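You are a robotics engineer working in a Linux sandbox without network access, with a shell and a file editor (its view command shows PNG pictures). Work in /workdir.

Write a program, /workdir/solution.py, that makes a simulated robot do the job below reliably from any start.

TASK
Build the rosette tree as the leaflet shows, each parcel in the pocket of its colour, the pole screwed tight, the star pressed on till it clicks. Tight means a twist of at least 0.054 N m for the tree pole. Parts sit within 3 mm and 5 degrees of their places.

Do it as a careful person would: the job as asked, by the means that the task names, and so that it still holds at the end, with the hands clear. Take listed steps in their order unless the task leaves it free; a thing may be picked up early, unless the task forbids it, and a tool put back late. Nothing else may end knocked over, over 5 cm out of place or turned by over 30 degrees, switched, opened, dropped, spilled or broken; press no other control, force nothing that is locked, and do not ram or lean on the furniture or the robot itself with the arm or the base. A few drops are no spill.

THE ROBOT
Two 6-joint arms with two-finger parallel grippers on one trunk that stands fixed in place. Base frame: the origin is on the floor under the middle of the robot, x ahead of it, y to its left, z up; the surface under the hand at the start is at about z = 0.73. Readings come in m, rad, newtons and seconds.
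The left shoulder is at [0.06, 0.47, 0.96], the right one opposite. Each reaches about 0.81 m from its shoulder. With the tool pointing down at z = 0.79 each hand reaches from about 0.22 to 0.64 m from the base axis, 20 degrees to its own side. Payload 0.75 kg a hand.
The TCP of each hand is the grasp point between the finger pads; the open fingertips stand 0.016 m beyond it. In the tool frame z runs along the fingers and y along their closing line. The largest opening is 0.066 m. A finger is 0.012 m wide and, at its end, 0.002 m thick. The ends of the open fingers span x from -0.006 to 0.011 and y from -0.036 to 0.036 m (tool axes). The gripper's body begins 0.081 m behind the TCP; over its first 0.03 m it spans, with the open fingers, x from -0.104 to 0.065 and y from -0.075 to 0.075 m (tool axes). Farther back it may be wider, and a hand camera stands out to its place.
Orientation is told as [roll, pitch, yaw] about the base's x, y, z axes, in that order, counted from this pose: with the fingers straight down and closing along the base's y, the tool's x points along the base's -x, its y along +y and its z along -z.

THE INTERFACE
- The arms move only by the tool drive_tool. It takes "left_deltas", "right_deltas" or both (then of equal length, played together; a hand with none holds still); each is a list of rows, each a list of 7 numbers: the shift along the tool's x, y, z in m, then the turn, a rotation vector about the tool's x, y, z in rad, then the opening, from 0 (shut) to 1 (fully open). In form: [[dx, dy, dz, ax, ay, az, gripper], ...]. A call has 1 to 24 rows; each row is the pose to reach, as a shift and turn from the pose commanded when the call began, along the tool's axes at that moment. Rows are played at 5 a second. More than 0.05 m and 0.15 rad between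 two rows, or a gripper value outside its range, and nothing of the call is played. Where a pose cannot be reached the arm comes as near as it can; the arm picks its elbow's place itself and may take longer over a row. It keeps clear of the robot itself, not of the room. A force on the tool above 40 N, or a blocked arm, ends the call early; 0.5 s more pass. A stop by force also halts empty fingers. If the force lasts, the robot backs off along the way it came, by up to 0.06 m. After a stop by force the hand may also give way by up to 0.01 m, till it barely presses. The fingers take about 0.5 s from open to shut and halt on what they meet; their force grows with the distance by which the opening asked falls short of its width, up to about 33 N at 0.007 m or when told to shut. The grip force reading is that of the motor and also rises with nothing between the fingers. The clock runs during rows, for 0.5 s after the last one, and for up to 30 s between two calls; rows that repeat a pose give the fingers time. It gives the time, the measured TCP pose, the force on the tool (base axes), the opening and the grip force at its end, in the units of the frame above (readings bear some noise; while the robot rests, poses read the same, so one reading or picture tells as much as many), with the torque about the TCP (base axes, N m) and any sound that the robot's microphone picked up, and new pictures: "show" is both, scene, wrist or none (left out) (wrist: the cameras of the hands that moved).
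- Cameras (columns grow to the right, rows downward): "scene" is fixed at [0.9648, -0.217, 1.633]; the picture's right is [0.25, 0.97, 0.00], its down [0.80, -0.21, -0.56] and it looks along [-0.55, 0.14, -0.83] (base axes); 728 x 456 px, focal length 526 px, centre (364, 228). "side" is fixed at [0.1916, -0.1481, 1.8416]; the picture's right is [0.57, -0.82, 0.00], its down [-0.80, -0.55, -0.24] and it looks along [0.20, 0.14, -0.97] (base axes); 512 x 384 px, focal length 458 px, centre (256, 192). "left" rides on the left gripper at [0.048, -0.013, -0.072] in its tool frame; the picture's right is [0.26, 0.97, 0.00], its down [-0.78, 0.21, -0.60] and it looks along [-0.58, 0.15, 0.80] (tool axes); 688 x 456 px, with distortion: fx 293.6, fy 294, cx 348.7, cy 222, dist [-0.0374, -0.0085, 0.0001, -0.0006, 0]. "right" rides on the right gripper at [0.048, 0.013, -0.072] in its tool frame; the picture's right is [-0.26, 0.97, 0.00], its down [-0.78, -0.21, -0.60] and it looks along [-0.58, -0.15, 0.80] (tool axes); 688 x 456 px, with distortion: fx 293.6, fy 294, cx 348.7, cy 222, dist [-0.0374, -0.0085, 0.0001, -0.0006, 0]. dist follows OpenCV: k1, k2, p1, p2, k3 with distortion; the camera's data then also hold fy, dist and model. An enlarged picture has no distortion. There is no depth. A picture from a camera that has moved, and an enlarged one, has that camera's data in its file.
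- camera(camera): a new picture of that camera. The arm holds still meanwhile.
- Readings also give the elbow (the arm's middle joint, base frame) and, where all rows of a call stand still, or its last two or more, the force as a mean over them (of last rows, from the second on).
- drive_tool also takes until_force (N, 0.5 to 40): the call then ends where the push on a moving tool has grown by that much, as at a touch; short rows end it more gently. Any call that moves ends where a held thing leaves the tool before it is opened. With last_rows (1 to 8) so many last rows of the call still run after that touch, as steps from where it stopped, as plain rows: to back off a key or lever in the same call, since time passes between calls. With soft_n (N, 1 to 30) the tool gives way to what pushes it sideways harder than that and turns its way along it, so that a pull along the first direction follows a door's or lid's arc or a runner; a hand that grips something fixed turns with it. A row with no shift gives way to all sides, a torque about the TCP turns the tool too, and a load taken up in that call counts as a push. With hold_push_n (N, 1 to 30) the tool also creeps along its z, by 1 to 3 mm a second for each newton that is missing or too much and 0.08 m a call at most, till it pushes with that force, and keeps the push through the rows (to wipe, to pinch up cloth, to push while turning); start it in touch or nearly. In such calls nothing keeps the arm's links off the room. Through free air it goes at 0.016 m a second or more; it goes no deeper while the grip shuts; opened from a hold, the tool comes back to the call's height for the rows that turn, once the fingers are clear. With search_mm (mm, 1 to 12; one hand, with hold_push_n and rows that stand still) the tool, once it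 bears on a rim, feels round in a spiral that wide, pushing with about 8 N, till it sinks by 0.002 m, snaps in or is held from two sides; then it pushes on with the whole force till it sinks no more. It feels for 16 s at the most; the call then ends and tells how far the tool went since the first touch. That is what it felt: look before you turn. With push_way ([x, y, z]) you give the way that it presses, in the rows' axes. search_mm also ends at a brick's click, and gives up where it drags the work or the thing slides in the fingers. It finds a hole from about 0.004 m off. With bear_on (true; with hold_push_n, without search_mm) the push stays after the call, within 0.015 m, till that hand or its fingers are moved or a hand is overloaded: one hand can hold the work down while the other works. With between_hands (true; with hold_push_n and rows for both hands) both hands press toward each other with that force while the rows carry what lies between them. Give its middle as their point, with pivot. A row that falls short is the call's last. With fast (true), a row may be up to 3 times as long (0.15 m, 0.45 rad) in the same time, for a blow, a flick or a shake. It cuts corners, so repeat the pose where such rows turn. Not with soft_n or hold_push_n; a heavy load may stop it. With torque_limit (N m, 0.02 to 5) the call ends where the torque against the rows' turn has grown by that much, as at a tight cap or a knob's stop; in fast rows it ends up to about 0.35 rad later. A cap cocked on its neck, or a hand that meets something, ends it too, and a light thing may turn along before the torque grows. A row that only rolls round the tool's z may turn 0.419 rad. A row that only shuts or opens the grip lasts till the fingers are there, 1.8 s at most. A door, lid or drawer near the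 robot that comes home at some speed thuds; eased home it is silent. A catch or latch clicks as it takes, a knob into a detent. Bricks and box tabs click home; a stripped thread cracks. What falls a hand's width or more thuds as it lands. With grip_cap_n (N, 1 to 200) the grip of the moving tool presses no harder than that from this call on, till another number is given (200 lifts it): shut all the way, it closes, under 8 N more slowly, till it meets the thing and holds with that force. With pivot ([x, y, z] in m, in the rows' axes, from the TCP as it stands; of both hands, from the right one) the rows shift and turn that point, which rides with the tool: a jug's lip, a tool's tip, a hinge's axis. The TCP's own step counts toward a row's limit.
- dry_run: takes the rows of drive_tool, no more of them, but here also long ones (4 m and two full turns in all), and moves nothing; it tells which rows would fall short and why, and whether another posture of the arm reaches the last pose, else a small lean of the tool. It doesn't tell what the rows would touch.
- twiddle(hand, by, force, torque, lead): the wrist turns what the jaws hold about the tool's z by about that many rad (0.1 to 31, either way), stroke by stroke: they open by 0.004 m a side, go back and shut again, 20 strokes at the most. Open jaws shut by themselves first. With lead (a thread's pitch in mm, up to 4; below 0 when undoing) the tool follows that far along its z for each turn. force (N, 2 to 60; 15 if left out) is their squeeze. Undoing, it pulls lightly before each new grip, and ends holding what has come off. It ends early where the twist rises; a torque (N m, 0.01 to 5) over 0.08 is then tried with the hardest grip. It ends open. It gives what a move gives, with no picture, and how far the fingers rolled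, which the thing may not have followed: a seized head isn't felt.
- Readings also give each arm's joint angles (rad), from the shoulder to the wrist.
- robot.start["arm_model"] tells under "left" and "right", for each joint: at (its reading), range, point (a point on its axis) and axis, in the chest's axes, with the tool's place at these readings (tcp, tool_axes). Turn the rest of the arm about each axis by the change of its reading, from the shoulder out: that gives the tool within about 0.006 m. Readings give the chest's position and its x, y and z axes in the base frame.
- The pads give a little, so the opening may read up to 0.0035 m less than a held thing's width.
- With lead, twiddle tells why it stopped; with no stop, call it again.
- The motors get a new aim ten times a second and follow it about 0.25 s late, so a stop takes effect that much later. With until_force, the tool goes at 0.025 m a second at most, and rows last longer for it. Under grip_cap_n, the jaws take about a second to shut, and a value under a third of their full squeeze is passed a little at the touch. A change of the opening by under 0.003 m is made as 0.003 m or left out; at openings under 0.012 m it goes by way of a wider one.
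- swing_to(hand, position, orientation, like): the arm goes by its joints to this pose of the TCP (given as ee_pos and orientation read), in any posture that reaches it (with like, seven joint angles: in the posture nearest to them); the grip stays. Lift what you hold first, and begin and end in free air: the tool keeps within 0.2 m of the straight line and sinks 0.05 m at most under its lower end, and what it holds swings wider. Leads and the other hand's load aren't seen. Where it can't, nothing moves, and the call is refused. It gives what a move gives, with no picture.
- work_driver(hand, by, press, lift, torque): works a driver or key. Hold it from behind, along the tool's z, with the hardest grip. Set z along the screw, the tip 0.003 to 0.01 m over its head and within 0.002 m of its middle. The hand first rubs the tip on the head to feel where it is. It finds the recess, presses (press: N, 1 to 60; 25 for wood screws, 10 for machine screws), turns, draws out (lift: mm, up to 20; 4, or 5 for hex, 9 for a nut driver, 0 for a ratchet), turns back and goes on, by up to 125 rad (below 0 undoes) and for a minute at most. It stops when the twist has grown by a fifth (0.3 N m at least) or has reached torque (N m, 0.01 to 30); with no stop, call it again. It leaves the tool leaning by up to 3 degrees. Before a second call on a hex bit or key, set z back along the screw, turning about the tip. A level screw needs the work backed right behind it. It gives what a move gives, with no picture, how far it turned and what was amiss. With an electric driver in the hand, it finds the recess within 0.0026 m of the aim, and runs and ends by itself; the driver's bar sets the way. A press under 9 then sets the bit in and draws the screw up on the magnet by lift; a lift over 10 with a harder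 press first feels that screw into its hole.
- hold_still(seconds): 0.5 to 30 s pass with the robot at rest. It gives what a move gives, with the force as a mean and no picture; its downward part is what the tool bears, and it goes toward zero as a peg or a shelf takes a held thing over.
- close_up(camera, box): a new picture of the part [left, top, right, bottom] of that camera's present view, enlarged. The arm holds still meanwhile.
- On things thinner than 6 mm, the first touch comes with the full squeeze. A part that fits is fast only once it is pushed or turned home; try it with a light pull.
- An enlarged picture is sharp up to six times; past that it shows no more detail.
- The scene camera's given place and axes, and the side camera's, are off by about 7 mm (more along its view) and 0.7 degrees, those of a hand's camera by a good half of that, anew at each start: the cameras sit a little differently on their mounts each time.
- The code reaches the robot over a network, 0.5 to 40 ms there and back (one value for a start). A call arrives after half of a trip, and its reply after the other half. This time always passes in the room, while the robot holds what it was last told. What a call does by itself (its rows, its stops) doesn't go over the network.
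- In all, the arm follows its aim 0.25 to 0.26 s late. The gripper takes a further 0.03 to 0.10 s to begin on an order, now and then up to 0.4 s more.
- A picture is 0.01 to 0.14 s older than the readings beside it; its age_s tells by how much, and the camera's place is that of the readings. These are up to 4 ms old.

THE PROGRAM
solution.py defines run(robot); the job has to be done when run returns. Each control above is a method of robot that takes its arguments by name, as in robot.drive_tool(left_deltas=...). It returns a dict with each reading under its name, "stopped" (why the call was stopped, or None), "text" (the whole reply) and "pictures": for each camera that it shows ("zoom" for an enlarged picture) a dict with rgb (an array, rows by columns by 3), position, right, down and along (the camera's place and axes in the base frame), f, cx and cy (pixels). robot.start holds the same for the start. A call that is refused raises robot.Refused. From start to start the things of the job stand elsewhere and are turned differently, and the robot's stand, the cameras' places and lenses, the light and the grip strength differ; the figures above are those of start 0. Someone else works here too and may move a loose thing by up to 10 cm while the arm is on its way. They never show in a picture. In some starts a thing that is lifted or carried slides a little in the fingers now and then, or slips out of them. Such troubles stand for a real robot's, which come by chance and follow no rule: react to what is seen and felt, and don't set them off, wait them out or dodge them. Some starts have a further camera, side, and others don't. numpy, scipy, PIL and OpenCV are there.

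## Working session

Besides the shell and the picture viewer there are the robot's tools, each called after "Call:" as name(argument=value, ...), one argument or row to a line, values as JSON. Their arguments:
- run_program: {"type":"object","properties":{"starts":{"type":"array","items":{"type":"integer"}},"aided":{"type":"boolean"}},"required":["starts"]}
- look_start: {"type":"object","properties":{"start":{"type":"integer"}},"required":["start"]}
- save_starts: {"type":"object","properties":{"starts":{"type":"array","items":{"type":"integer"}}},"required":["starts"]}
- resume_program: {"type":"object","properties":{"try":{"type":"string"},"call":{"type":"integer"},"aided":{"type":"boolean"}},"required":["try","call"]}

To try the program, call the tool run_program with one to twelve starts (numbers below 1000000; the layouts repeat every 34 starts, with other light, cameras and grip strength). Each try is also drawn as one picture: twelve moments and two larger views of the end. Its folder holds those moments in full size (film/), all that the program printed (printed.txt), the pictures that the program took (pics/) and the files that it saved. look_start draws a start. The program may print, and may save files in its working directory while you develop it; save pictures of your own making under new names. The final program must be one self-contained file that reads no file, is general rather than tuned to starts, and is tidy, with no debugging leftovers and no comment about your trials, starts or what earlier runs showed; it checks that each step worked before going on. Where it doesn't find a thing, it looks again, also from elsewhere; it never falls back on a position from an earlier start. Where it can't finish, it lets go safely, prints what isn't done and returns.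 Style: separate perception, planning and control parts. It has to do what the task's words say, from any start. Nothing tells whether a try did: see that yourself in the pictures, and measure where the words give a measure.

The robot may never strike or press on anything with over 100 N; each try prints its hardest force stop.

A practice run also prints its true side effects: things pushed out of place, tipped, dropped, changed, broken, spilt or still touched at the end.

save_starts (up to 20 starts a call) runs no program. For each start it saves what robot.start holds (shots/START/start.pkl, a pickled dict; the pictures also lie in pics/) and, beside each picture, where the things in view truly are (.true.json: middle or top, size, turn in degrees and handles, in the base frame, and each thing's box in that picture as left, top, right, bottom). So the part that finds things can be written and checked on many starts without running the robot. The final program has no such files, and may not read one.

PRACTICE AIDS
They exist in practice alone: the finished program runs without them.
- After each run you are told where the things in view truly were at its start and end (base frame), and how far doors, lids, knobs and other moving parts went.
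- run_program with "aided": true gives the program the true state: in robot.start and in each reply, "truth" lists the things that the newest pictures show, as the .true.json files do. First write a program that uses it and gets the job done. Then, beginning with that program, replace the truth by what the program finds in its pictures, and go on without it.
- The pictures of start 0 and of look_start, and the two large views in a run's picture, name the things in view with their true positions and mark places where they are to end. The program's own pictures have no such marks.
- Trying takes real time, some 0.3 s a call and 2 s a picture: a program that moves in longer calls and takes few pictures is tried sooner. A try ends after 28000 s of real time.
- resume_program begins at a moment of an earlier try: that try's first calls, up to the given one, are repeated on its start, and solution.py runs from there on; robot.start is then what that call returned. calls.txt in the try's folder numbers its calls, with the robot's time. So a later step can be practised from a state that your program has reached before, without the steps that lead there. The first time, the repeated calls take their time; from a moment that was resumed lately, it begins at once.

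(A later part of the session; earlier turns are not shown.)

```bash
cd /workdir && cat src/20_control.py src/30_views.py
```

```text
# =============================================================================================
# Control
# =============================================================================================

class Trouble(Exception):
    """A step did not go as planned."""


class Missing(Trouble):
    """A part is not where it was believed to be."""


class Askew(Trouble):
    """A part does not sit in the hand as it was believed to."""


class Resisted(Trouble):
    """A turn has met the torque at which it was to end."""


class Arm:
    """Moves one arm to true poses, making up for its encoder offsets, sag and friction.

    `motor` holds the joint angles as the motors read them, `q` the true ones. `part` is what the
    hand holds and `hold` that part's pose in the tool's frame.
    """

    ROW_SHIFT, ROW_TURN, ROW_JOINT = 0.04, 0.13, 0.2
    AT_REST = np.array([3, 3, 3, 8, 8, 8]) * 1e-4
    STIFFNESS = np.array([58, 300, 380, 60, 60, 20])

    def __init__(self, robot, side):
        self.robot, self.side = robot, side
        self.links = Linkage(robot.start["arm_model"][side], robot.start["chest position"])
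        self.offsets, self.lens_error = np.zeros(6), Pose()
        self.learned_lag = {1: np.zeros(6), -1: np.zeros(6)}
        self.opening, self.sounds = FULL_OPENING, []
        self.part = self.hold = None
        self.note(robot.start)
        self.aim, self.aim_joints = self.links.forward(self.motor), self.motor.copy()
        self.lens = View(robot.start["pictures"][side], side)
        self.mount = self.aim.inverse() @ self.lens.read
        self.body = hand_body(side)
        self.body_points = self.body.cloud(0.012)

    # ----- readings

    def note(self, reply):
        """Takes over the readings of a reply; the fine TCP reading refines the coarse joints."""
        def read(name):
            return reply[f"{self.side}_{name}"]
        coarse = self.links.from_readings(read("joint angles"))
        model = self.links.forward(coarse)
        axes = Rotation.from_euler("xyz", read("orientation")).as_matrix() @ TOOL_DOWN
        miss = np.r_[read("ee_pos") - model.p, rot_log(axes @ model.R.T)]
        weights = 1 / np.array([1e-4] * 3 + [1.2e-3] * 3)
        J = self.links.jacobian(coarse) * weights[:, None]
        self.motor = coarse + np.linalg.solve(J.T @ J + np.eye(6) / 7e-4 ** 2, J.T @ (miss * weights))
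        self.width, self.force = read("grip_width"), np.array(read("force"))
        self.sounds += [line for line in reply["text"].splitlines() if line.startswith("heard")]
        self.reply, self.rested = reply, False

    @property
    def q(self):
        return self.motor + self.offsets

    @property
    def pose(self):
        return self.links.forward(self.q)

    @property
    def hand(self):
        """The fingers and the hand's body, each with its pose."""
        return [(fingers(self.width), self.pose), (self.body, self.pose)]

    def lag(self, q, way):
        """How far each joint stands from its command while it turns in the direction `way`."""
        _, _, tool, axes = self.links.chain(q)
        upper, fore = math.sin(q[1] + 0.2), math.sin(q[1] + q[2])
        _, hand, _, roll, pitch, _ = axes @ np.cross(UP, tool.R[:, 2])
        rising = np.array([-3.2, -3.3 + 8 * upper + 1.1 * fore + 3.5 * hand, -4.5 + 4.2 * fore + 1.7 * hand,
                           -3.5 + 4.9 * roll - 1.1 * abs(roll), -4.5 + 4.9 * pitch - 1.1 * abs(pitch), -4.5])
        falling = np.array([2.4, 5.6 + 28.8 * upper + 21.5 * fore + 4.9 * hand, 14 * fore - 1.9 * hand,
                            4.5 + 4.9 * roll + 1.1 * abs(roll), 2.8 + 4.9 * pitch + 1.1 * abs(pitch), 3.0])
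        return ((rising / 1000 + self.learned_lag[1]) * (1 + way)
                + (falling / 1000 + self.learned_lag[-1]) * (1 - way)) / 2

    # ----- moves

    def play(self, commands, **options):
        """Plays motor commands, one a row, in as few calls as the row limits allow."""
        rows, last = [], self.aim
        for command in commands:
            pose = self.links.forward(command)
            shift, turn = last.gap(pose)
            parts = int(max(shift / 0.049, turn / 0.147)) + 1
            rows += [last.towards(pose, k / parts) for k in range(1, parts)] + [pose]
            last = pose
        for first in range(0, len(rows), 24):
            batch, back = rows[first:first + 24], self.aim.inverse()
            deltas = [[*step.p, *rot_log(step.R), self.opening / FULL_OPENING] for step in (back @ row for row in batch)]
            self.note(self.robot.drive_tool(**{f"{self.side}_deltas": np.array(deltas).tolist()}, **options))
            self.aim = batch[-1]
            if self.interrupted():
                gaps = [np.abs(command - self.aim_joints).max() for command in commands]
                return self.play(commands[np.argmin(gaps):], **options)
        self.aim_joints = np.array(commands[-1])

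    def aim_at(self, q):
        """Goes by the joints to true angles, after which the command is known exactly; False if refused."""
        command = q - self.offsets - self.lag(q, np.clip((q - self.q) / 0.01, -1, 1))
        pose = self.links.forward(command)
        angles = Rotation.from_matrix(pose.R @ TOOL_DOWN).as_euler("xyz")
        try:
            self.note(self.robot.swing_to(hand=self.side, position=pose.p.tolist(), orientation=angles.tolist(),
                                          like=self.links.to_readings(command)))
        except self.robot.Refused:
            return False
        self.aim, self.aim_joints = pose, command
        return True

    def interrupted(self):
        """Whether the last move ended early on a false alarm; a real cause is raised."""
        stop = self.reply["stopped"] or "out of reach" * ("out of reach" in self.reply["text"])
        if stop and (not self.aim_at(self.q) or self.reply["stopped"]):
            self.aim, self.aim_joints = self.links.forward(self.motor), self.motor
        if self.part and self.width < 0.004:
            part, self.part = self.part, None
            raise Missing(f"the {part.name} is not in the hand")
        if stop and "left the tool" not in stop:
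            raise (Resisted if "torque grew" in stop else Trouble)(f"the {self.side} arm did not get there: {stop}")
        return bool(stop)

    def swing(self, q):
        """Goes by the joints to true angles, in shorter legs where the long one is refused."""
        if not self.aim_at(q):
            if np.abs(q - self.q).max() < 0.1:
                raise Trouble(f"the {self.side} arm cannot swing there")
            self.swing((self.q + q) / 2)
            self.swing(q)
        elif self.interrupted():
            self.swing(q)

    def follow(self, path, pace=1.0, rest=1, **options):
        """Goes through true joint waypoints, leading each joint by its friction."""
        points = [self.q]
        for target in path:
            start = points[-1]
            probes = [self.links.forward(start + (target - start) * k / 4) for k in range(5)]
            shift, turn = 4 * np.max([a.gap(b) for a, b in zip(probes, probes[1:])], axis=0)
            size = max(shift / self.ROW_SHIFT, turn / self.ROW_TURN, np.abs(target - start).max() / self.ROW_JOINT)
            count = int(size / pace) + 1
            points += [start + (target - start) * k / count for k in range(1, count + 1)]
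        commands = [q - self.offsets - self.lag(q, np.clip((q - before) / self.AT_REST / 2, -1, 1))
                    for before, q in zip(points, points[1:])]
        self.play(commands + commands[-1:] * rest, **options)

    def through(self, poses, **options):
        path = [self.q]
        for pose in poses:
            path.append(self.links.inverse(pose, path[-1]))
            if path[-1] is None:
                raise Trouble(f"a pose is out of the {self.side} arm's reach")
        self.follow(path[1:], **options)

    def line(self, goal, **options):
        """Goes straight to a pose."""
        start = self.pose
        shift, turn = start.gap(goal)
        count = int(max(shift / 0.02, turn / 0.1)) + 1
        self.through([start.towards(goal, k / count) for k in range(1, count + 1)], **options)

    def nudge(self, goal, point=np.zeros(3), free=True):
        """One short step to a pose near by; gives by how much a point of the tool's frame misses.

        In free air it also learns the joints' lag.
        """
        now, scale = self.pose, np.array([1, 1, 1, 0.06, 0.06, 0.06])
        miss = np.r_[goal.apply(point) - now.apply(point), rot_log(goal.R @ now.R.T)]
        J = self.links.jacobian(self.q)
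        J[:3] += np.cross(J[3:].T, now.R @ point).T
        J *= scale[:, None]
        step = np.linalg.solve(J.T @ J + 0.012 ** 2 * np.eye(6), J.T @ (miss * scale))
        way = np.sign(step) * (np.abs(step) > self.AT_REST)
        target = self.motor + step * np.abs(way)
        self.play([target - self.lag(self.q, way)] * 2)
        for sense, learned in self.learned_lag.items():
            learned[:3] += (0.5 * free * np.clip(self.motor - target, -0.008, 0.008) * (way == sense))[:3]
        return self.pose.apply(point) - goal.apply(point)

    def home_in(self, goal, point=np.zeros(3), lead=0.003 * UP, tolerance=0.0006):
        """Comes to a pose in shrinking steps from one side, until it is there within the tolerance."""
        for share in (1, 0.4, 0, 0, 0, 0, 0):
            miss = self.nudge(goal.shifted(share * lead), point)
            if not share and np.linalg.norm(miss * [1, 1, 0.6]) < tolerance:
                break

    def press(self, rest, force):
        """Bears down with a force from the motor angles at which it rests on something."""
        J = self.links.jacobian(self.q)
        way = -np.sign(J[2]) * (np.abs(J[2]) > 0.02)
        self.play([rest - self.lag(self.q, way) - force * J[2] / self.STIFFNESS] * 2)

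    def relax(self):
        """Takes the strain out of the joints, so that they do not creep."""
        self.play([self.motor - self.lag(self.q, 0)])
        self.rested = True

    def grip(self, opening, rows=3, **options):
        """Sets the fingers' opening, in metres, and waits for them."""
        self.opening = opening
        self.play([self.aim_joints] * rows, **options)

    # ----- the hand's camera

    def true_camera(self, view):
        """Where the camera truly was when it took a picture."""
        mount = self.links.forward(view.motor).inverse() @ view.read
        return self.links.forward(view.motor + self.offsets) @ self.lens_error @ mount

    def camera_at(self, tool):
        """The hand's camera as it stands, or would stand, with the tool at a pose."""
        self.lens.pose = tool @ self.lens_error @ self.mount
        return self.lens

    def look(self, point=None, radius=None):
        """Takes a picture at rest, enlarged to a radius round a point if those are given."""
        if not self.rested:
            self.relax()
        if point is None:
            reply = self.robot.camera(camera=self.side)
        else:
            lens = self.camera_at(self.pose)
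            size = np.array(lens.size)
            zoom = np.clip(size[1] / 2 / lens.K[0, 0] * np.linalg.norm(point - lens.pose.p) / radius, 1, 6)
            corner = np.clip(lens.project(point) - size / zoom / 2, 0, size - size / zoom)
            reply = self.robot.close_up(camera=self.side, box=np.r_[corner, corner + size / zoom].astype(int).tolist())
        view = View(reply["pictures"][self.side if point is None else "zoom"], self.side)
        view.motor, view.tool, view.width = self.motor, self.pose, self.width
        view.pose = self.true_camera(view)
        view.screens = [(fingers(self.width), view.tool)]
        return view
# =============================================================================================
# Perception: pictures and self-calibration
# =============================================================================================

class View:
    """A picture with its camera; `read` is the camera's pose as told, `pose` the true one."""

    def __init__(self, picture, side):
        self.side = side
        self.rgb = np.ascontiguousarray(picture["rgb"])
        f = picture["f"]
        self.K = np.array([[f, 0, picture["cx"]], [0, picture.get("fy", f), picture["cy"]], [0, 0, 1.0]])
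        self.dist = np.array(picture.get("dist", np.zeros(5)), float)
        axes = np.array([picture["right"], picture["down"], picture["along"]]).T
        self.read = self.pose = Pose(Rotation.from_matrix(axes).as_matrix(), picture["position"])
        self.size = self.rgb.shape[1::-1]
        self.screens = []

    def moved(self, change):
        """The same picture with a corrected camera pose; what screens the camera rides along."""
        view = copy.copy(self)
        view.pose, view.screens = change @ self.pose, [(solid, change @ pose) for solid, pose in self.screens]
        return view

    def blurred(self, sigma):
        return self.blurred_to(max(-1, round(2 * math.log2(sigma))))

    @functools.lru_cache(8)
    def blurred_to(self, half_octaves):
        return cv2.GaussianBlur(self.rgb.astype(np.float32), (0, 0), 2 ** (half_octaves / 2))

    def project(self, points):
        """Pixels of world points; those behind or far beside the camera land outside."""
        local = (np.asarray(points) - self.pose.p) @ self.pose.R
        xy = local[..., :2] / np.maximum(local[..., 2:], 1e-4)
        r2 = np.minimum((xy ** 2).sum(-1, keepdims=True), 3.0)
        xy = xy * (1 + r2 * (self.dist[0] + r2 * self.dist[1]))
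        return xy * [self.K[0, 0], self.K[1, 1]] + self.K[:2, 2]

    def normalised(self, pixels):
        pixels = np.asarray(pixels, float).reshape(-1, 1, 2)
        return cv2.undistortPointsIter(pixels, self.K, self.dist, None, None, (3, 20, 1e-9))[:, 0]

    def rays(self, pixels):
        xy = self.normalised(pixels)
        return unit(np.c_[xy, np.ones(len(xy))]) @ self.pose.R.T

    def onto_level(self, pixels, height):
        rays = self.rays(pixels)
        return self.pose.p + rays * ((height - self.pose.p[2]) / rays[:, 2:])

    def inside(self, pixels, border=0):
        return ((pixels >= border) & (pixels <= np.array(self.size) - 1 - border)).all(-1)


def find_features(view, sift):
    """SIFT features away from the black fingers: normalised places and descriptors."""
    grey = cv2.cvtColor(view.rgb, cv2.COLOR_RGB2GRAY)
    bright = np.percentile(grey, 80)
    dark = (cv2.GaussianBlur(view.rgb.max(2), (0, 0), 1.5) < 0.33 * bright).astype(np.uint8)
    dark = cv2.dilate(cv2.morphologyEx(dark, cv2.MORPH_OPEN, np.ones((15, 15))), np.ones((17, 17)))
    keys, descriptors = sift.detectAndCompute(cv2.convertScaleAbs(grey, alpha=140 / bright), 1 - dark)
    return view.normalised([k.pt for k in keys]), np.sqrt(descriptors / descriptors.sum(1, keepdims=True))


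def match_features(first, second):
    """Index pairs of features that look alike and agree on one relative pose."""
    distance = np.sqrt(np.maximum(2 - 2 * first[1] @ second[1].T, 0))
    best, nearest = distance.argmin(1), np.partition(distance, 1, axis=1)
    mutual = distance.argmin(0)[best] == np.arange(len(best))
    a = np.flatnonzero((nearest[:, 0] < 0.78 * nearest[:, 1]) & mutual)
    if len(a) < 16:
        return []
    _, agree = cv2.findEssentialMat(first[0][a], second[0][best[a]], np.eye(3), cv2.USAC_FAST, 0.99, 0.003, 300)
    if agree is None or agree.sum() < 12:
        return []
    a = a[agree.ravel() > 0]
    return zip(a, best[a])


def find_tracks(views):
    """Features seen in three views or more, as arrays: view index, track index, normalised place."""
    sift = cv2.SIFT_create(1000, contrastThreshold=0.02, enable_precise_upscale=True)
    features = [find_features(view, sift) for view in views]
    track_of = {}
    for i, j in itertools.combinations(range(len(views)), 2):
        for a, b in match_features(features[i], features[j]):
            one, other = track_of.setdefault((i, a), {i: a}), track_of.setdefault((j, b), {j: b})
            if not one.keys() & other.keys():
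                one.update(other)
                track_of.update(dict.fromkeys(other.items(), one))
    tracks = [t for t in {id(t): t for t in track_of.values()}.values() if len(t) >= 3]
    seen = [(i, k, features[i][0][a]) for k, track in enumerate(tracks) for i, a in track.items()]
    return tuple(np.array(column) for column in zip(*seen))


def sum_by(index, values):
    total = np.zeros((index.max() + 1,) + values.shape[1:])
    np.add.at(total, index, values)
    return total


def calibrate(arms, views):
    """Finds each arm's encoder offsets and its camera's mounting error by bundle adjustment.

    Gives the features' places in the world.
    """
    view_of, track_of, seen = find_tracks(views)
    prior = np.tile([0.03, 0.02, 0.02, 0.06, 0.06, 0.06] + [0.004] * 3 + [0.007] * 2, len(arms))

    def cameras(x):
        for arm, error in zip(arms.values(), x.reshape(len(arms), -1)):
            arm.offsets, arm.lens_error = error[:6].copy(), Pose(rot_exp([*error[9:], 0]), error[6:9])
        poses = [arms[v.side].true_camera(v) for v in views]
        return np.array([c.p for c in poses]), np.array([c.R for c in poses])

    x = np.zeros(len(prior))
    P, R = cameras(x)
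    rays = unit(np.einsum("nij,nj->ni", R[view_of], np.c_[seen, np.ones(len(seen))]))
    across = np.eye(3) - rays[:, :, None] * rays[:, None, :]
    points = np.linalg.solve(sum_by(track_of, across + 1e-3 * np.eye(3)),
                             sum_by(track_of, across @ P[view_of][..., None] + 1e-3 * (P[view_of] + 0.4 * rays)[..., None]))[..., 0]
    f = views[0].K[0, 0]
    for step in range(14):
        P, R = cameras(x)
        moves = [cameras(x + 1e-6 * e) for e in np.eye(len(x))]
        by_error = np.stack([np.c_[p - P, rot_log(r @ R.transpose(0, 2, 1))] for p, r in moves], -1) / 1e-6
        offset = points[track_of] - P[view_of]
        local = np.einsum("nji,nj->ni", R[view_of], offset)
        depth = np.maximum(local[:, 2:], 0.03)
        miss = (local[:, :2] / depth - seen) * f
        slope = np.concatenate([np.tile(np.eye(2), (len(miss), 1, 1)), -(local[:, :2] / depth)[..., None]], 2)
        J_point = f / depth[..., None] * slope @ R[view_of].transpose(0, 2, 1)
        J_error = np.concatenate([-J_point, np.cross(J_point, offset[:, None])], 2) @ by_error[view_of]
        size = np.linalg.norm(miss, axis=1)
        weight = ((local[:, 2] > 0.03) / (1 + (size / max(0.6, 16 * 0.6 ** step)) ** 2) / 0.25)[:, None, None]
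        to_error, to_point = (weight * J_error).transpose(0, 2, 1), (weight * J_point).transpose(0, 2, 1)
        inverse = np.linalg.inv(sum_by(track_of, to_point @ J_point) + 100 * np.eye(3))
        coupling, pull = sum_by(track_of, to_error @ J_point), sum_by(track_of, to_point @ miss[..., None])
        reduced = coupling @ inverse
        H = (to_error @ J_error).sum(0) + np.diag(prior ** -2) - (reduced @ coupling.transpose(0, 2, 1)).sum(0)
        g = (to_error @ miss[..., None]).sum(0)[:, 0] + x / prior ** 2 - (reduced @ pull).sum(0)[:, 0]
        change = -np.linalg.solve(H, g)
        points -= (inverse @ (pull + (change @ coupling)[..., None]))[..., 0]
        x += change
    for view, p, r in zip(views, *cameras(x)):
        view.pose, view.tool = Pose(r, p), arms[view.side].links.forward(view.motor + arms[view.side].offsets)
    return points[sum_by(track_of, 1.0 * (size < 1)) >= 3]
```

```bash
cd /workdir && cat src/35_fit.py src/47_gauge.py src/52_sights.py
```

```text
# =============================================================================================
# Perception: fitting a shape's edges to pictures
# =============================================================================================

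def sample(image, pixels):
    pixels = pixels.astype(np.float32)
    return cv2.remap(image, pixels[..., 0], pixels[..., 1], cv2.INTER_LINEAR, borderMode=cv2.BORDER_REPLICATE)


def in_sight(view, points, screens, border=4):
    """Which points are in a picture and not behind any of the screens, each a solid with its pose."""
    seen = view.inside(view.project(points), border)
    for screen, place in screens:
        back = place.inverse()
        seen &= ~screen.hides(back.apply(points), back.apply(view.pose.p))
    return seen


class Edges:
    """A solid's outline in one view: pixels, their normals, and how they follow a change of pose."""

    def __init__(self, solid, pose, view, spacing, screens):
        eye = view.pose.p
        points, along = solid.outline(pose.inverse().apply(eye), spacing)
        points, along = pose.apply(points), along @ pose.R.T
        seen = in_sight(view, points, screens)
        points, along, self.pixels = points[seen], along[seen], view.project(points[seen])
        slope = (view.project(points[:, None] + 1e-5 * np.eye(3)) - self.pixels[:, None]) / 1e-5
        self.by_pose = np.concatenate([slope, np.cross((points - pose.p)[:, :, None], slope, axis=1)], 1)
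        tangent = np.einsum("ni,nij->nj", along, slope)
        self.normals = unit(tangent[:, ::-1] * [1, -1] + 1e-9)
        self.scale = view.K[0, 0] / np.linalg.norm(points - eye, axis=1)
        self.weights = np.minimum(np.linalg.norm(tangent, axis=1) / self.scale, 1)
        self.view = view

    def profiles(self, reach, count=15):
        """The strength of the picture's edges at offsets, in pixels, across the outline."""
        step = max(0.5, reach * np.median(self.scale) / count)
        image = self.view.blurred(0.8 * step)
        offsets = np.arange(-count - 1, count + 2) * step
        colours = sample(image, self.pixels[:, None] + offsets[:, None] * self.normals[:, None])
        change = colours[:, 2:] - colours[:, :-2]
        change = np.linalg.norm(change + 1.5 * (change - change.mean(2, keepdims=True)), axis=2)
        return offsets[1:-1], change, colours.mean(2)[:, 1:-1] + 25

    def find(self, reach):
        """For each point the offset of the likeliest edge, and its weight."""
        offsets, change, brightness = self.profiles(reach)
        strength = change / brightness
        strength = strength / (strength + 0.25)
        peak = (change[:, 1:-1] >= change[:, :-2]) & (change[:, 1:-1] > change[:, 2:])
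        score = (strength ** 2 * np.exp(-2 * (offsets / offsets[-1]) ** 2))[:, 1:-1] * peak
        rows, best = np.arange(len(score)), score.argmax(1) + 1
        a, b, c = (change[rows, best + k] for k in (-1, 0, 1))
        fine = np.clip(0.5 * (c - a) / np.maximum(2 * b - a - c, 1e-6), -0.5, 0.5)
        return offsets[best] + fine * (offsets[1] - offsets[0]), strength[rows, best] * peak.any(1)

    def evidence(self, changes, grain):
        """How well the outline lies on edges after each of many small changes of pose."""
        step = max(1.0, grain * np.median(self.scale))
        image = self.view.blurred(0.7 * step)
        pixels = self.pixels + np.einsum("ki,nij->knj", changes, self.by_pose)
        one, other = (sample(image, pixels + side * step * self.normals) for side in (-1, 1))
        change = one - other
        change = np.linalg.norm(change + 1.5 * (change - change.mean(2, keepdims=True)), axis=2)
        strength = change / ((one + other).mean(2) / 2 + 25)
        return (strength / (strength + 0.5) * self.view.inside(pixels)) @ self.weights


class Fit:
    """A solid's pose as found in some views; `support` is the share of its outline that is there."""

    LEAST_OUTLINE = 0.03

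    def __init__(self, solid, views, pose, spread, spacing=0.001, screens=()):
        """`spread` is how far the pose may be from the guess: shifts and turns in base axes, or their covariance."""
        self.solid, self.views, self.spread, self.spacing = solid, views, spread, spacing
        self.guess = self.pose = pose
        self.prior = np.diag(np.array(spread, float) ** -2) if np.ndim(spread) == 1 else np.linalg.inv(spread)
        self.screens = [[*screens, *view.screens] for view in views]
        self.support = self.score = 0.0

    def edges(self):
        found = [Edges(self.solid, self.pose, v, self.spacing, s) for v, s in zip(self.views, self.screens)]
        return [edges for edges in found if len(edges.pixels)]

    def move(self, change):
        self.pose = Pose(rot_exp(change[3:]) @ self.pose.R, self.pose.p + change[:3])

    def search(self, radius, grain, axes=np.eye(3)[:2]):
        """Tries all shifts within a radius along two axes."""
        steps = np.arange(-int(radius / grain), int(radius / grain) + 1) * grain
        shifts = np.array([s for s in itertools.product(steps, steps) if math.hypot(*s) <= radius]) @ axes
        changes, edges = np.c_[shifts, 0 * shifts], self.edges()
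        if edges:
            scores = sum(e.evidence(changes, grain) for e in edges) / max(
                sum(e.weights.sum() for e in edges), self.LEAST_OUTLINE / self.spacing)
            self.move(changes[scores.argmax()])
            self.score, self.guess = scores.max(), self.pose
        return self

    def refine(self, reaches=(0.002, 0.0012, 0.0007, 0.0005)):
        for reach in reaches:
            edges = self.edges()
            if not edges:
                break
            found = [e.find(reach) for e in edges]
            scale = np.concatenate([e.scale for e in edges])
            miss = np.concatenate([offsets for offsets, _ in found]) / scale
            strength = np.concatenate([strength for _, strength in found])
            share = np.concatenate([e.weights for e in edges])
            J = np.concatenate([np.einsum("nij,nj->ni", e.by_pose, e.normals) for e in edges]) / scale[:, None]
            drift = np.r_[self.pose.p - self.guess.p, rot_log(self.pose.R @ self.guess.R.T)]
            change, noise = np.zeros(6), np.hypot(0.0002, 1 / scale)
            for width in (0.6, 0.4, 0.3, 0.25):
                left = miss - J @ change
                weight = share * strength / noise ** 2 / (1 + (left / np.maximum(width * reach, 0.5 / scale)) ** 2) ** 2
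                self.information = J.T @ (weight[:, None] * J) + self.prior
                change = np.linalg.solve(self.information, J.T @ (weight * miss) - self.prior @ drift)
            self.move(change)
            there = (np.abs(miss - J @ change) < noise) & (strength > 0.25)
            self.support = there @ share / max(share.sum(), self.LEAST_OUTLINE / self.spacing)
        return self


def best_fit(solid, views, guesses, reach, screens=()):
    """The best supported fit of a solid that starts from one of several poses with their spreads."""
    fits = [Fit(solid, views, pose, spread, 0.002, screens).search(reach, 0.002) for pose, spread in guesses]
    fits = sorted(fits, key=lambda fit: -fit.score)[:4 + len(fits) // 12]
    return max((fit.refine((0.003, 0.002, 0.0012, 0.0008)) for fit in fits), key=lambda fit: fit.support)


def clearly_better(fit, rival, margin):
    return rival if rival.support > fit.support + margin else fit
# =============================================================================================
# Perception: measuring things from close by
# =============================================================================================

def sight_axes(view, point):
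    """The line of sight to a point, and the level and the rising direction square to it."""
    ray = unit(point - view.pose.p)
    side = unit(np.cross(UP, ray))
    return np.array([ray, side, np.cross(ray, side)])


def gauge(solid, views, pose, spread, reach, screens=()):
    """Fits a solid to close views, seeking it across the first line of sight and then along it."""
    ray, side, rise = sight_axes(views[0], pose.apply(solid.middle))
    steep = ray[2] < -0.35
    axes = np.array([side, np.cross(side, UP) if steep else rise])
    fits = [Fit(solid, views, pose, spread, screens=screens).refine()]
    for radii in ([reach], [0.003], [reach, 0.004]):
        fit = Fit(solid, views[:1], pose, spread, screens=screens)
        for radius in radii:
            fit.search(radius, radius / 8, axes).refine()
        if len(views) > 1:
            fit = Fit(solid, views, fit.pose, spread, screens=screens).search(0.006, 0.0007, np.array([ray, side])).refine()
        fits.append(fit)
    return max(fits, key=lambda fit: fit.support - 0.15 * (pose.gap(fit.pose)[0] / reach) ** 2)


def gauge_lying(part, views, rivals, reach, screens):
    """Fits a part where it is believed to lie, and tries some rival poses if that is not convincing."""
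    fit = gauge(part.solid, views, part.pose, part.spread, reach, screens)
    if fit.support > part.sure + 0.2:
        return fit
    rival = best_fit(part.solid, views, rivals, 1.4 * reach, screens)
    return clearly_better(fit, gauge(part.solid, views, rival.pose, rival.spread, 0.004, screens), 0.06)


def anchored(view, solid, pose, tilt, screens):
    """A view corrected by a solid whose pose is taken as known, so that views from far apart agree."""
    fit = gauge(solid, [view], pose, [0.004] * 3 + [tilt] * 3, 0.014, screens)
    if fit.support < 0.45:
        raise Trouble("the watching hand does not find its bearings")
    return view.moved(pose @ fit.pose.inverse())


def gauge_crosswise(solid, views, pose, spread, reach, screens):
    """Fits a solid to each view alone, lets the lines of sight to it meet, and then fits it to all."""
    guess = pose.apply(solid.middle)
    fits = [gauge(solid, [view], pose, spread, reach, screens) for view in views]
    shifts = [fit.pose.apply(solid.middle) - guess for fit in fits]
    across = [axes[1:].T @ axes[1:] for axes in (sight_axes(view, guess + shift) for view, shift in zip(views, shifts))]
    weights = [fit.support ** 2 * plane for fit, plane in zip(fits, across)]
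    meeting = np.linalg.solve(sum(weights) + 0.005 * np.eye(3), sum(weight @ shift for weight, shift in zip(weights, shifts)))
    views = [view.moved(Pose(None, np.clip(plane @ (meeting - shift), -0.0015, 0.0015)))
             for view, plane, shift in zip(views, across, shifts)]
    return Fit(solid, views, pose.shifted(meeting), spread, screens=screens).refine()


def gauge_pivoting(attempt, pose, tool, shifts, free=True):
    """Fits a thing between the fingers, `free` to have tipped; `attempt` makes a fit from a pose and its spread."""
    closing, pads = tool.R[:, 1], tool.apply(PADS)
    spread = np.zeros((6, 6))
    spread[:3, :3], spread[3:, 3:] = shifts, free * (0.1 ** 2 * np.outer(closing, closing) + 0.03 ** 2 * np.eye(3))
    fit = attempt(pose, spread + 1e-8 * np.eye(6))
    if fit.support > 0.7 or not free:
        return fit
    rivals = [attempt(pose.turned(rot_exp(angle * closing), pads), fit.spread) for angle in (-0.6, -0.4, -0.2, 0.2, 0.4, 0.6)]
    return clearly_better(fit, max(rivals, key=lambda rival: rival.support), 0.12)


def gauge_held(part, view, pose, screens):
    """Fits a part in the hand whose camera took the view. It may have slid, but hardly come nearer."""
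    ray, side, _ = sight_axes(view, view.tool.p)
    shifts = 0.003 ** 2 * np.outer(UP, UP) + 0.0007 ** 2 * (np.eye(3) - np.outer(ray, ray))

    def attempt(start, spread):
        return Fit(part.gripped, [view], start, spread, screens=screens).search(0.005, 0.0006, np.array([side, UP])).refine()
    return gauge_pivoting(attempt, pose, view.tool, shifts, part.shows_tilt)


def gauge_shown(part, views, pose, hand, screens):
    """Fits the tilt and then the place of a part in the other hand, which hides some of it wherever the two are."""
    def attempt(start, spread, solid=part.shown):
        whole = solid.joined((shape, start.inverse() @ tool) for shape, tool in hand)
        return gauge_crosswise(whole, views, start, spread, 0.008, screens)
    tilted = gauge_pivoting(attempt, pose, hand[0][1], 0.004 ** 2 * np.eye(3)).pose
    pads = hand[0][1].apply(PADS)
    return attempt(pose.turned(tilted.R @ pose.R.T, pads), [0.004] * 3 + [0.003] * 3, part.gripped)


def gauge_gap(view, base, screens):
    """How high the pole's foot stands over the base: the uppermost edge that crosses the pole's front."""
    _, side, _ = sight_axes(view, base.p)
    angles = np.linspace(-0.9, 0.9, 25)[:, None]
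    arc = base.p + 0.005 * (np.cos(angles) * np.cross(UP, side) + np.sin(angles) * side)
    arc = arc[in_sight(view, arc - 0.001 * UP, screens)]
    if len(arc) < 5:
        raise Trouble("the pole's foot is hidden")
    heights = np.arange(-0.001, 0.009, 0.0001)
    colours = np.log(sample(view.blurred(1), view.project(arc + heights[:, None, None] * base.R[:, 2])) + 6).mean(1)
    edges = np.linalg.norm(colours[4:] - colours[:-4], axis=1)
    return heights[2:-2][edges > 0.12].max(initial=0.0) - 0.0002
# =============================================================================================
# Planning: where to look from
# =============================================================================================

SURVEY = [(0.30, 0.42, 1.02, 0.0, -0.25), (0.42, 0.54, 0.98, -0.2, 0.0), (0.54, 0.42, 1.06, 0.1, 0.0),
          (0.42, 0.42, 0.98, 0.5, 0.0), (0.42, 0.30, 0.92, 1.1, 0.3), (0.35, 0.25, 0.87, 0.6, 0.2),
          (0.23, 0.30, 0.98, 0.0, -0.3), (0.33, 0.22, 0.98, 0.2, -0.2), (0.28, 0.00, 0.93, 0.9, 0.1),
          (0.36, 0.05, 0.95, 0.1, 0.15), (0.40, 0.12, 0.90, 0.9, 0.6), (0.40, 0.20, 1.02, 0.2, 0.8),
          (0.50, 0.20, 1.07, 0.3, 0.1), (0.50, 0.10, 1.07, 0.7, 0.4), (0.58, 0.32, 1.07, 0.4, 0.15)]
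PARKED = (0.25, 0.5, 1.1, 0.0, 0.3)


def posture(arm, x, outward, z, inward, lean):
    """An arm's joints for a pose that is given for either side alike."""
    side = np.sign(arm.links.shoulder[1])
    return arm.links.inverse(Pose(tool_axes(-side * inward, lean), [x, side * outward, z]))


def survey_postures(arm, count):
    """The postures of an arm's survey; they are different ones each time."""
    change = np.array([0.025, 0.04, 0.02, 0.25, 0.1]) * np.sin(count * np.array([2.0, 1.3, 0.5, 4.4, 3.6]))
    postures = [posture(arm, *(stop + change)) for stop in SURVEY]
    return [q for q in postures if q is not None and arm.links.within_limits(q)]


def poses_around(tool, backs, sides, ups):
    """A tool's pose, shifted by millimetres away from where its camera looks, sideways and up."""
    side = tool.R[:, 1]
    axes = np.array([np.cross(UP, side), side, UP]) / 1000
    return [tool.shifted(np.array(shift) @ axes) for shift in itertools.product(backs, sides, ups)]


def poses_facing(arm, point, leans=(0.45, 0.75, 1.0)):
    """Tool poses that point at a place from some way off, on an arm's side of it."""
    headings = math.atan2(*(point - arm.links.shoulder)[1::-1]) + np.linspace(-1.25, 1.25, 11)
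    return [backed_off(Pose(tool_axes(heading, lean), point), distance)
            for heading, lean, distance in itertools.product(headings, leans, (0.07, 0.12, 0.18, 0.25, 0.32))]


def insight(arm, tool, targets, screens):
    """What a picture taken at a tool pose would tell about the targets' place, as an information matrix."""
    camera, screens = arm.camera_at(tool), [*screens, (fingers(arm.width), tool)]
    outlines = [pose.apply(solid.outline(pose.inverse().apply(camera.pose.p), 0.003)[0]) for solid, pose in targets]
    shown = np.prod([in_sight(camera, points, screens, 15).sum() / max(len(points), 10) for points in outlines])
    ray = np.concatenate(outlines).mean(0) - camera.pose.p
    return shown ** (3 / len(targets)) * (np.eye(3) - np.outer(unit(ray), unit(ray))) / (np.linalg.norm(ray) + 0.2) ** 2


def vantages(arm, room, tools, near, targets, screens, last=None):
    """The joints for the two tool poses that together show some targets, each a solid with its pose, best.

    With a `last` pose from which it will be seen in any case, only one more is chosen, which is `near` if none is free.
    """
    figure, options = Figure(arm, arm.width), []
    for tool in tools:
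        q = arm.links.inverse(tool, near)
        if q is not None and arm.links.within_limits(q) and (cost := posture_cost(arm.links, q[None])) < 6:
            told = insight(arm, tool, targets, screens)
            if np.trace(told) > 0.8 and room.clearance(figure.at(q)) > 0.01:
                options.append((told / (1 + cost), [q]))
    pairs = itertools.product(options, [(insight(arm, last, targets, screens), [])]) if last else itertools.combinations(options, 2)
    best = max(pairs, key=lambda pair: np.linalg.eigvalsh(pair[0][0] + pair[1][0])[0], default=None)
    if not best and not last:
        raise Trouble(f"the {arm.side} arm finds no place to look from")
    return best[0][1] + best[1][1] if best else [near]
```

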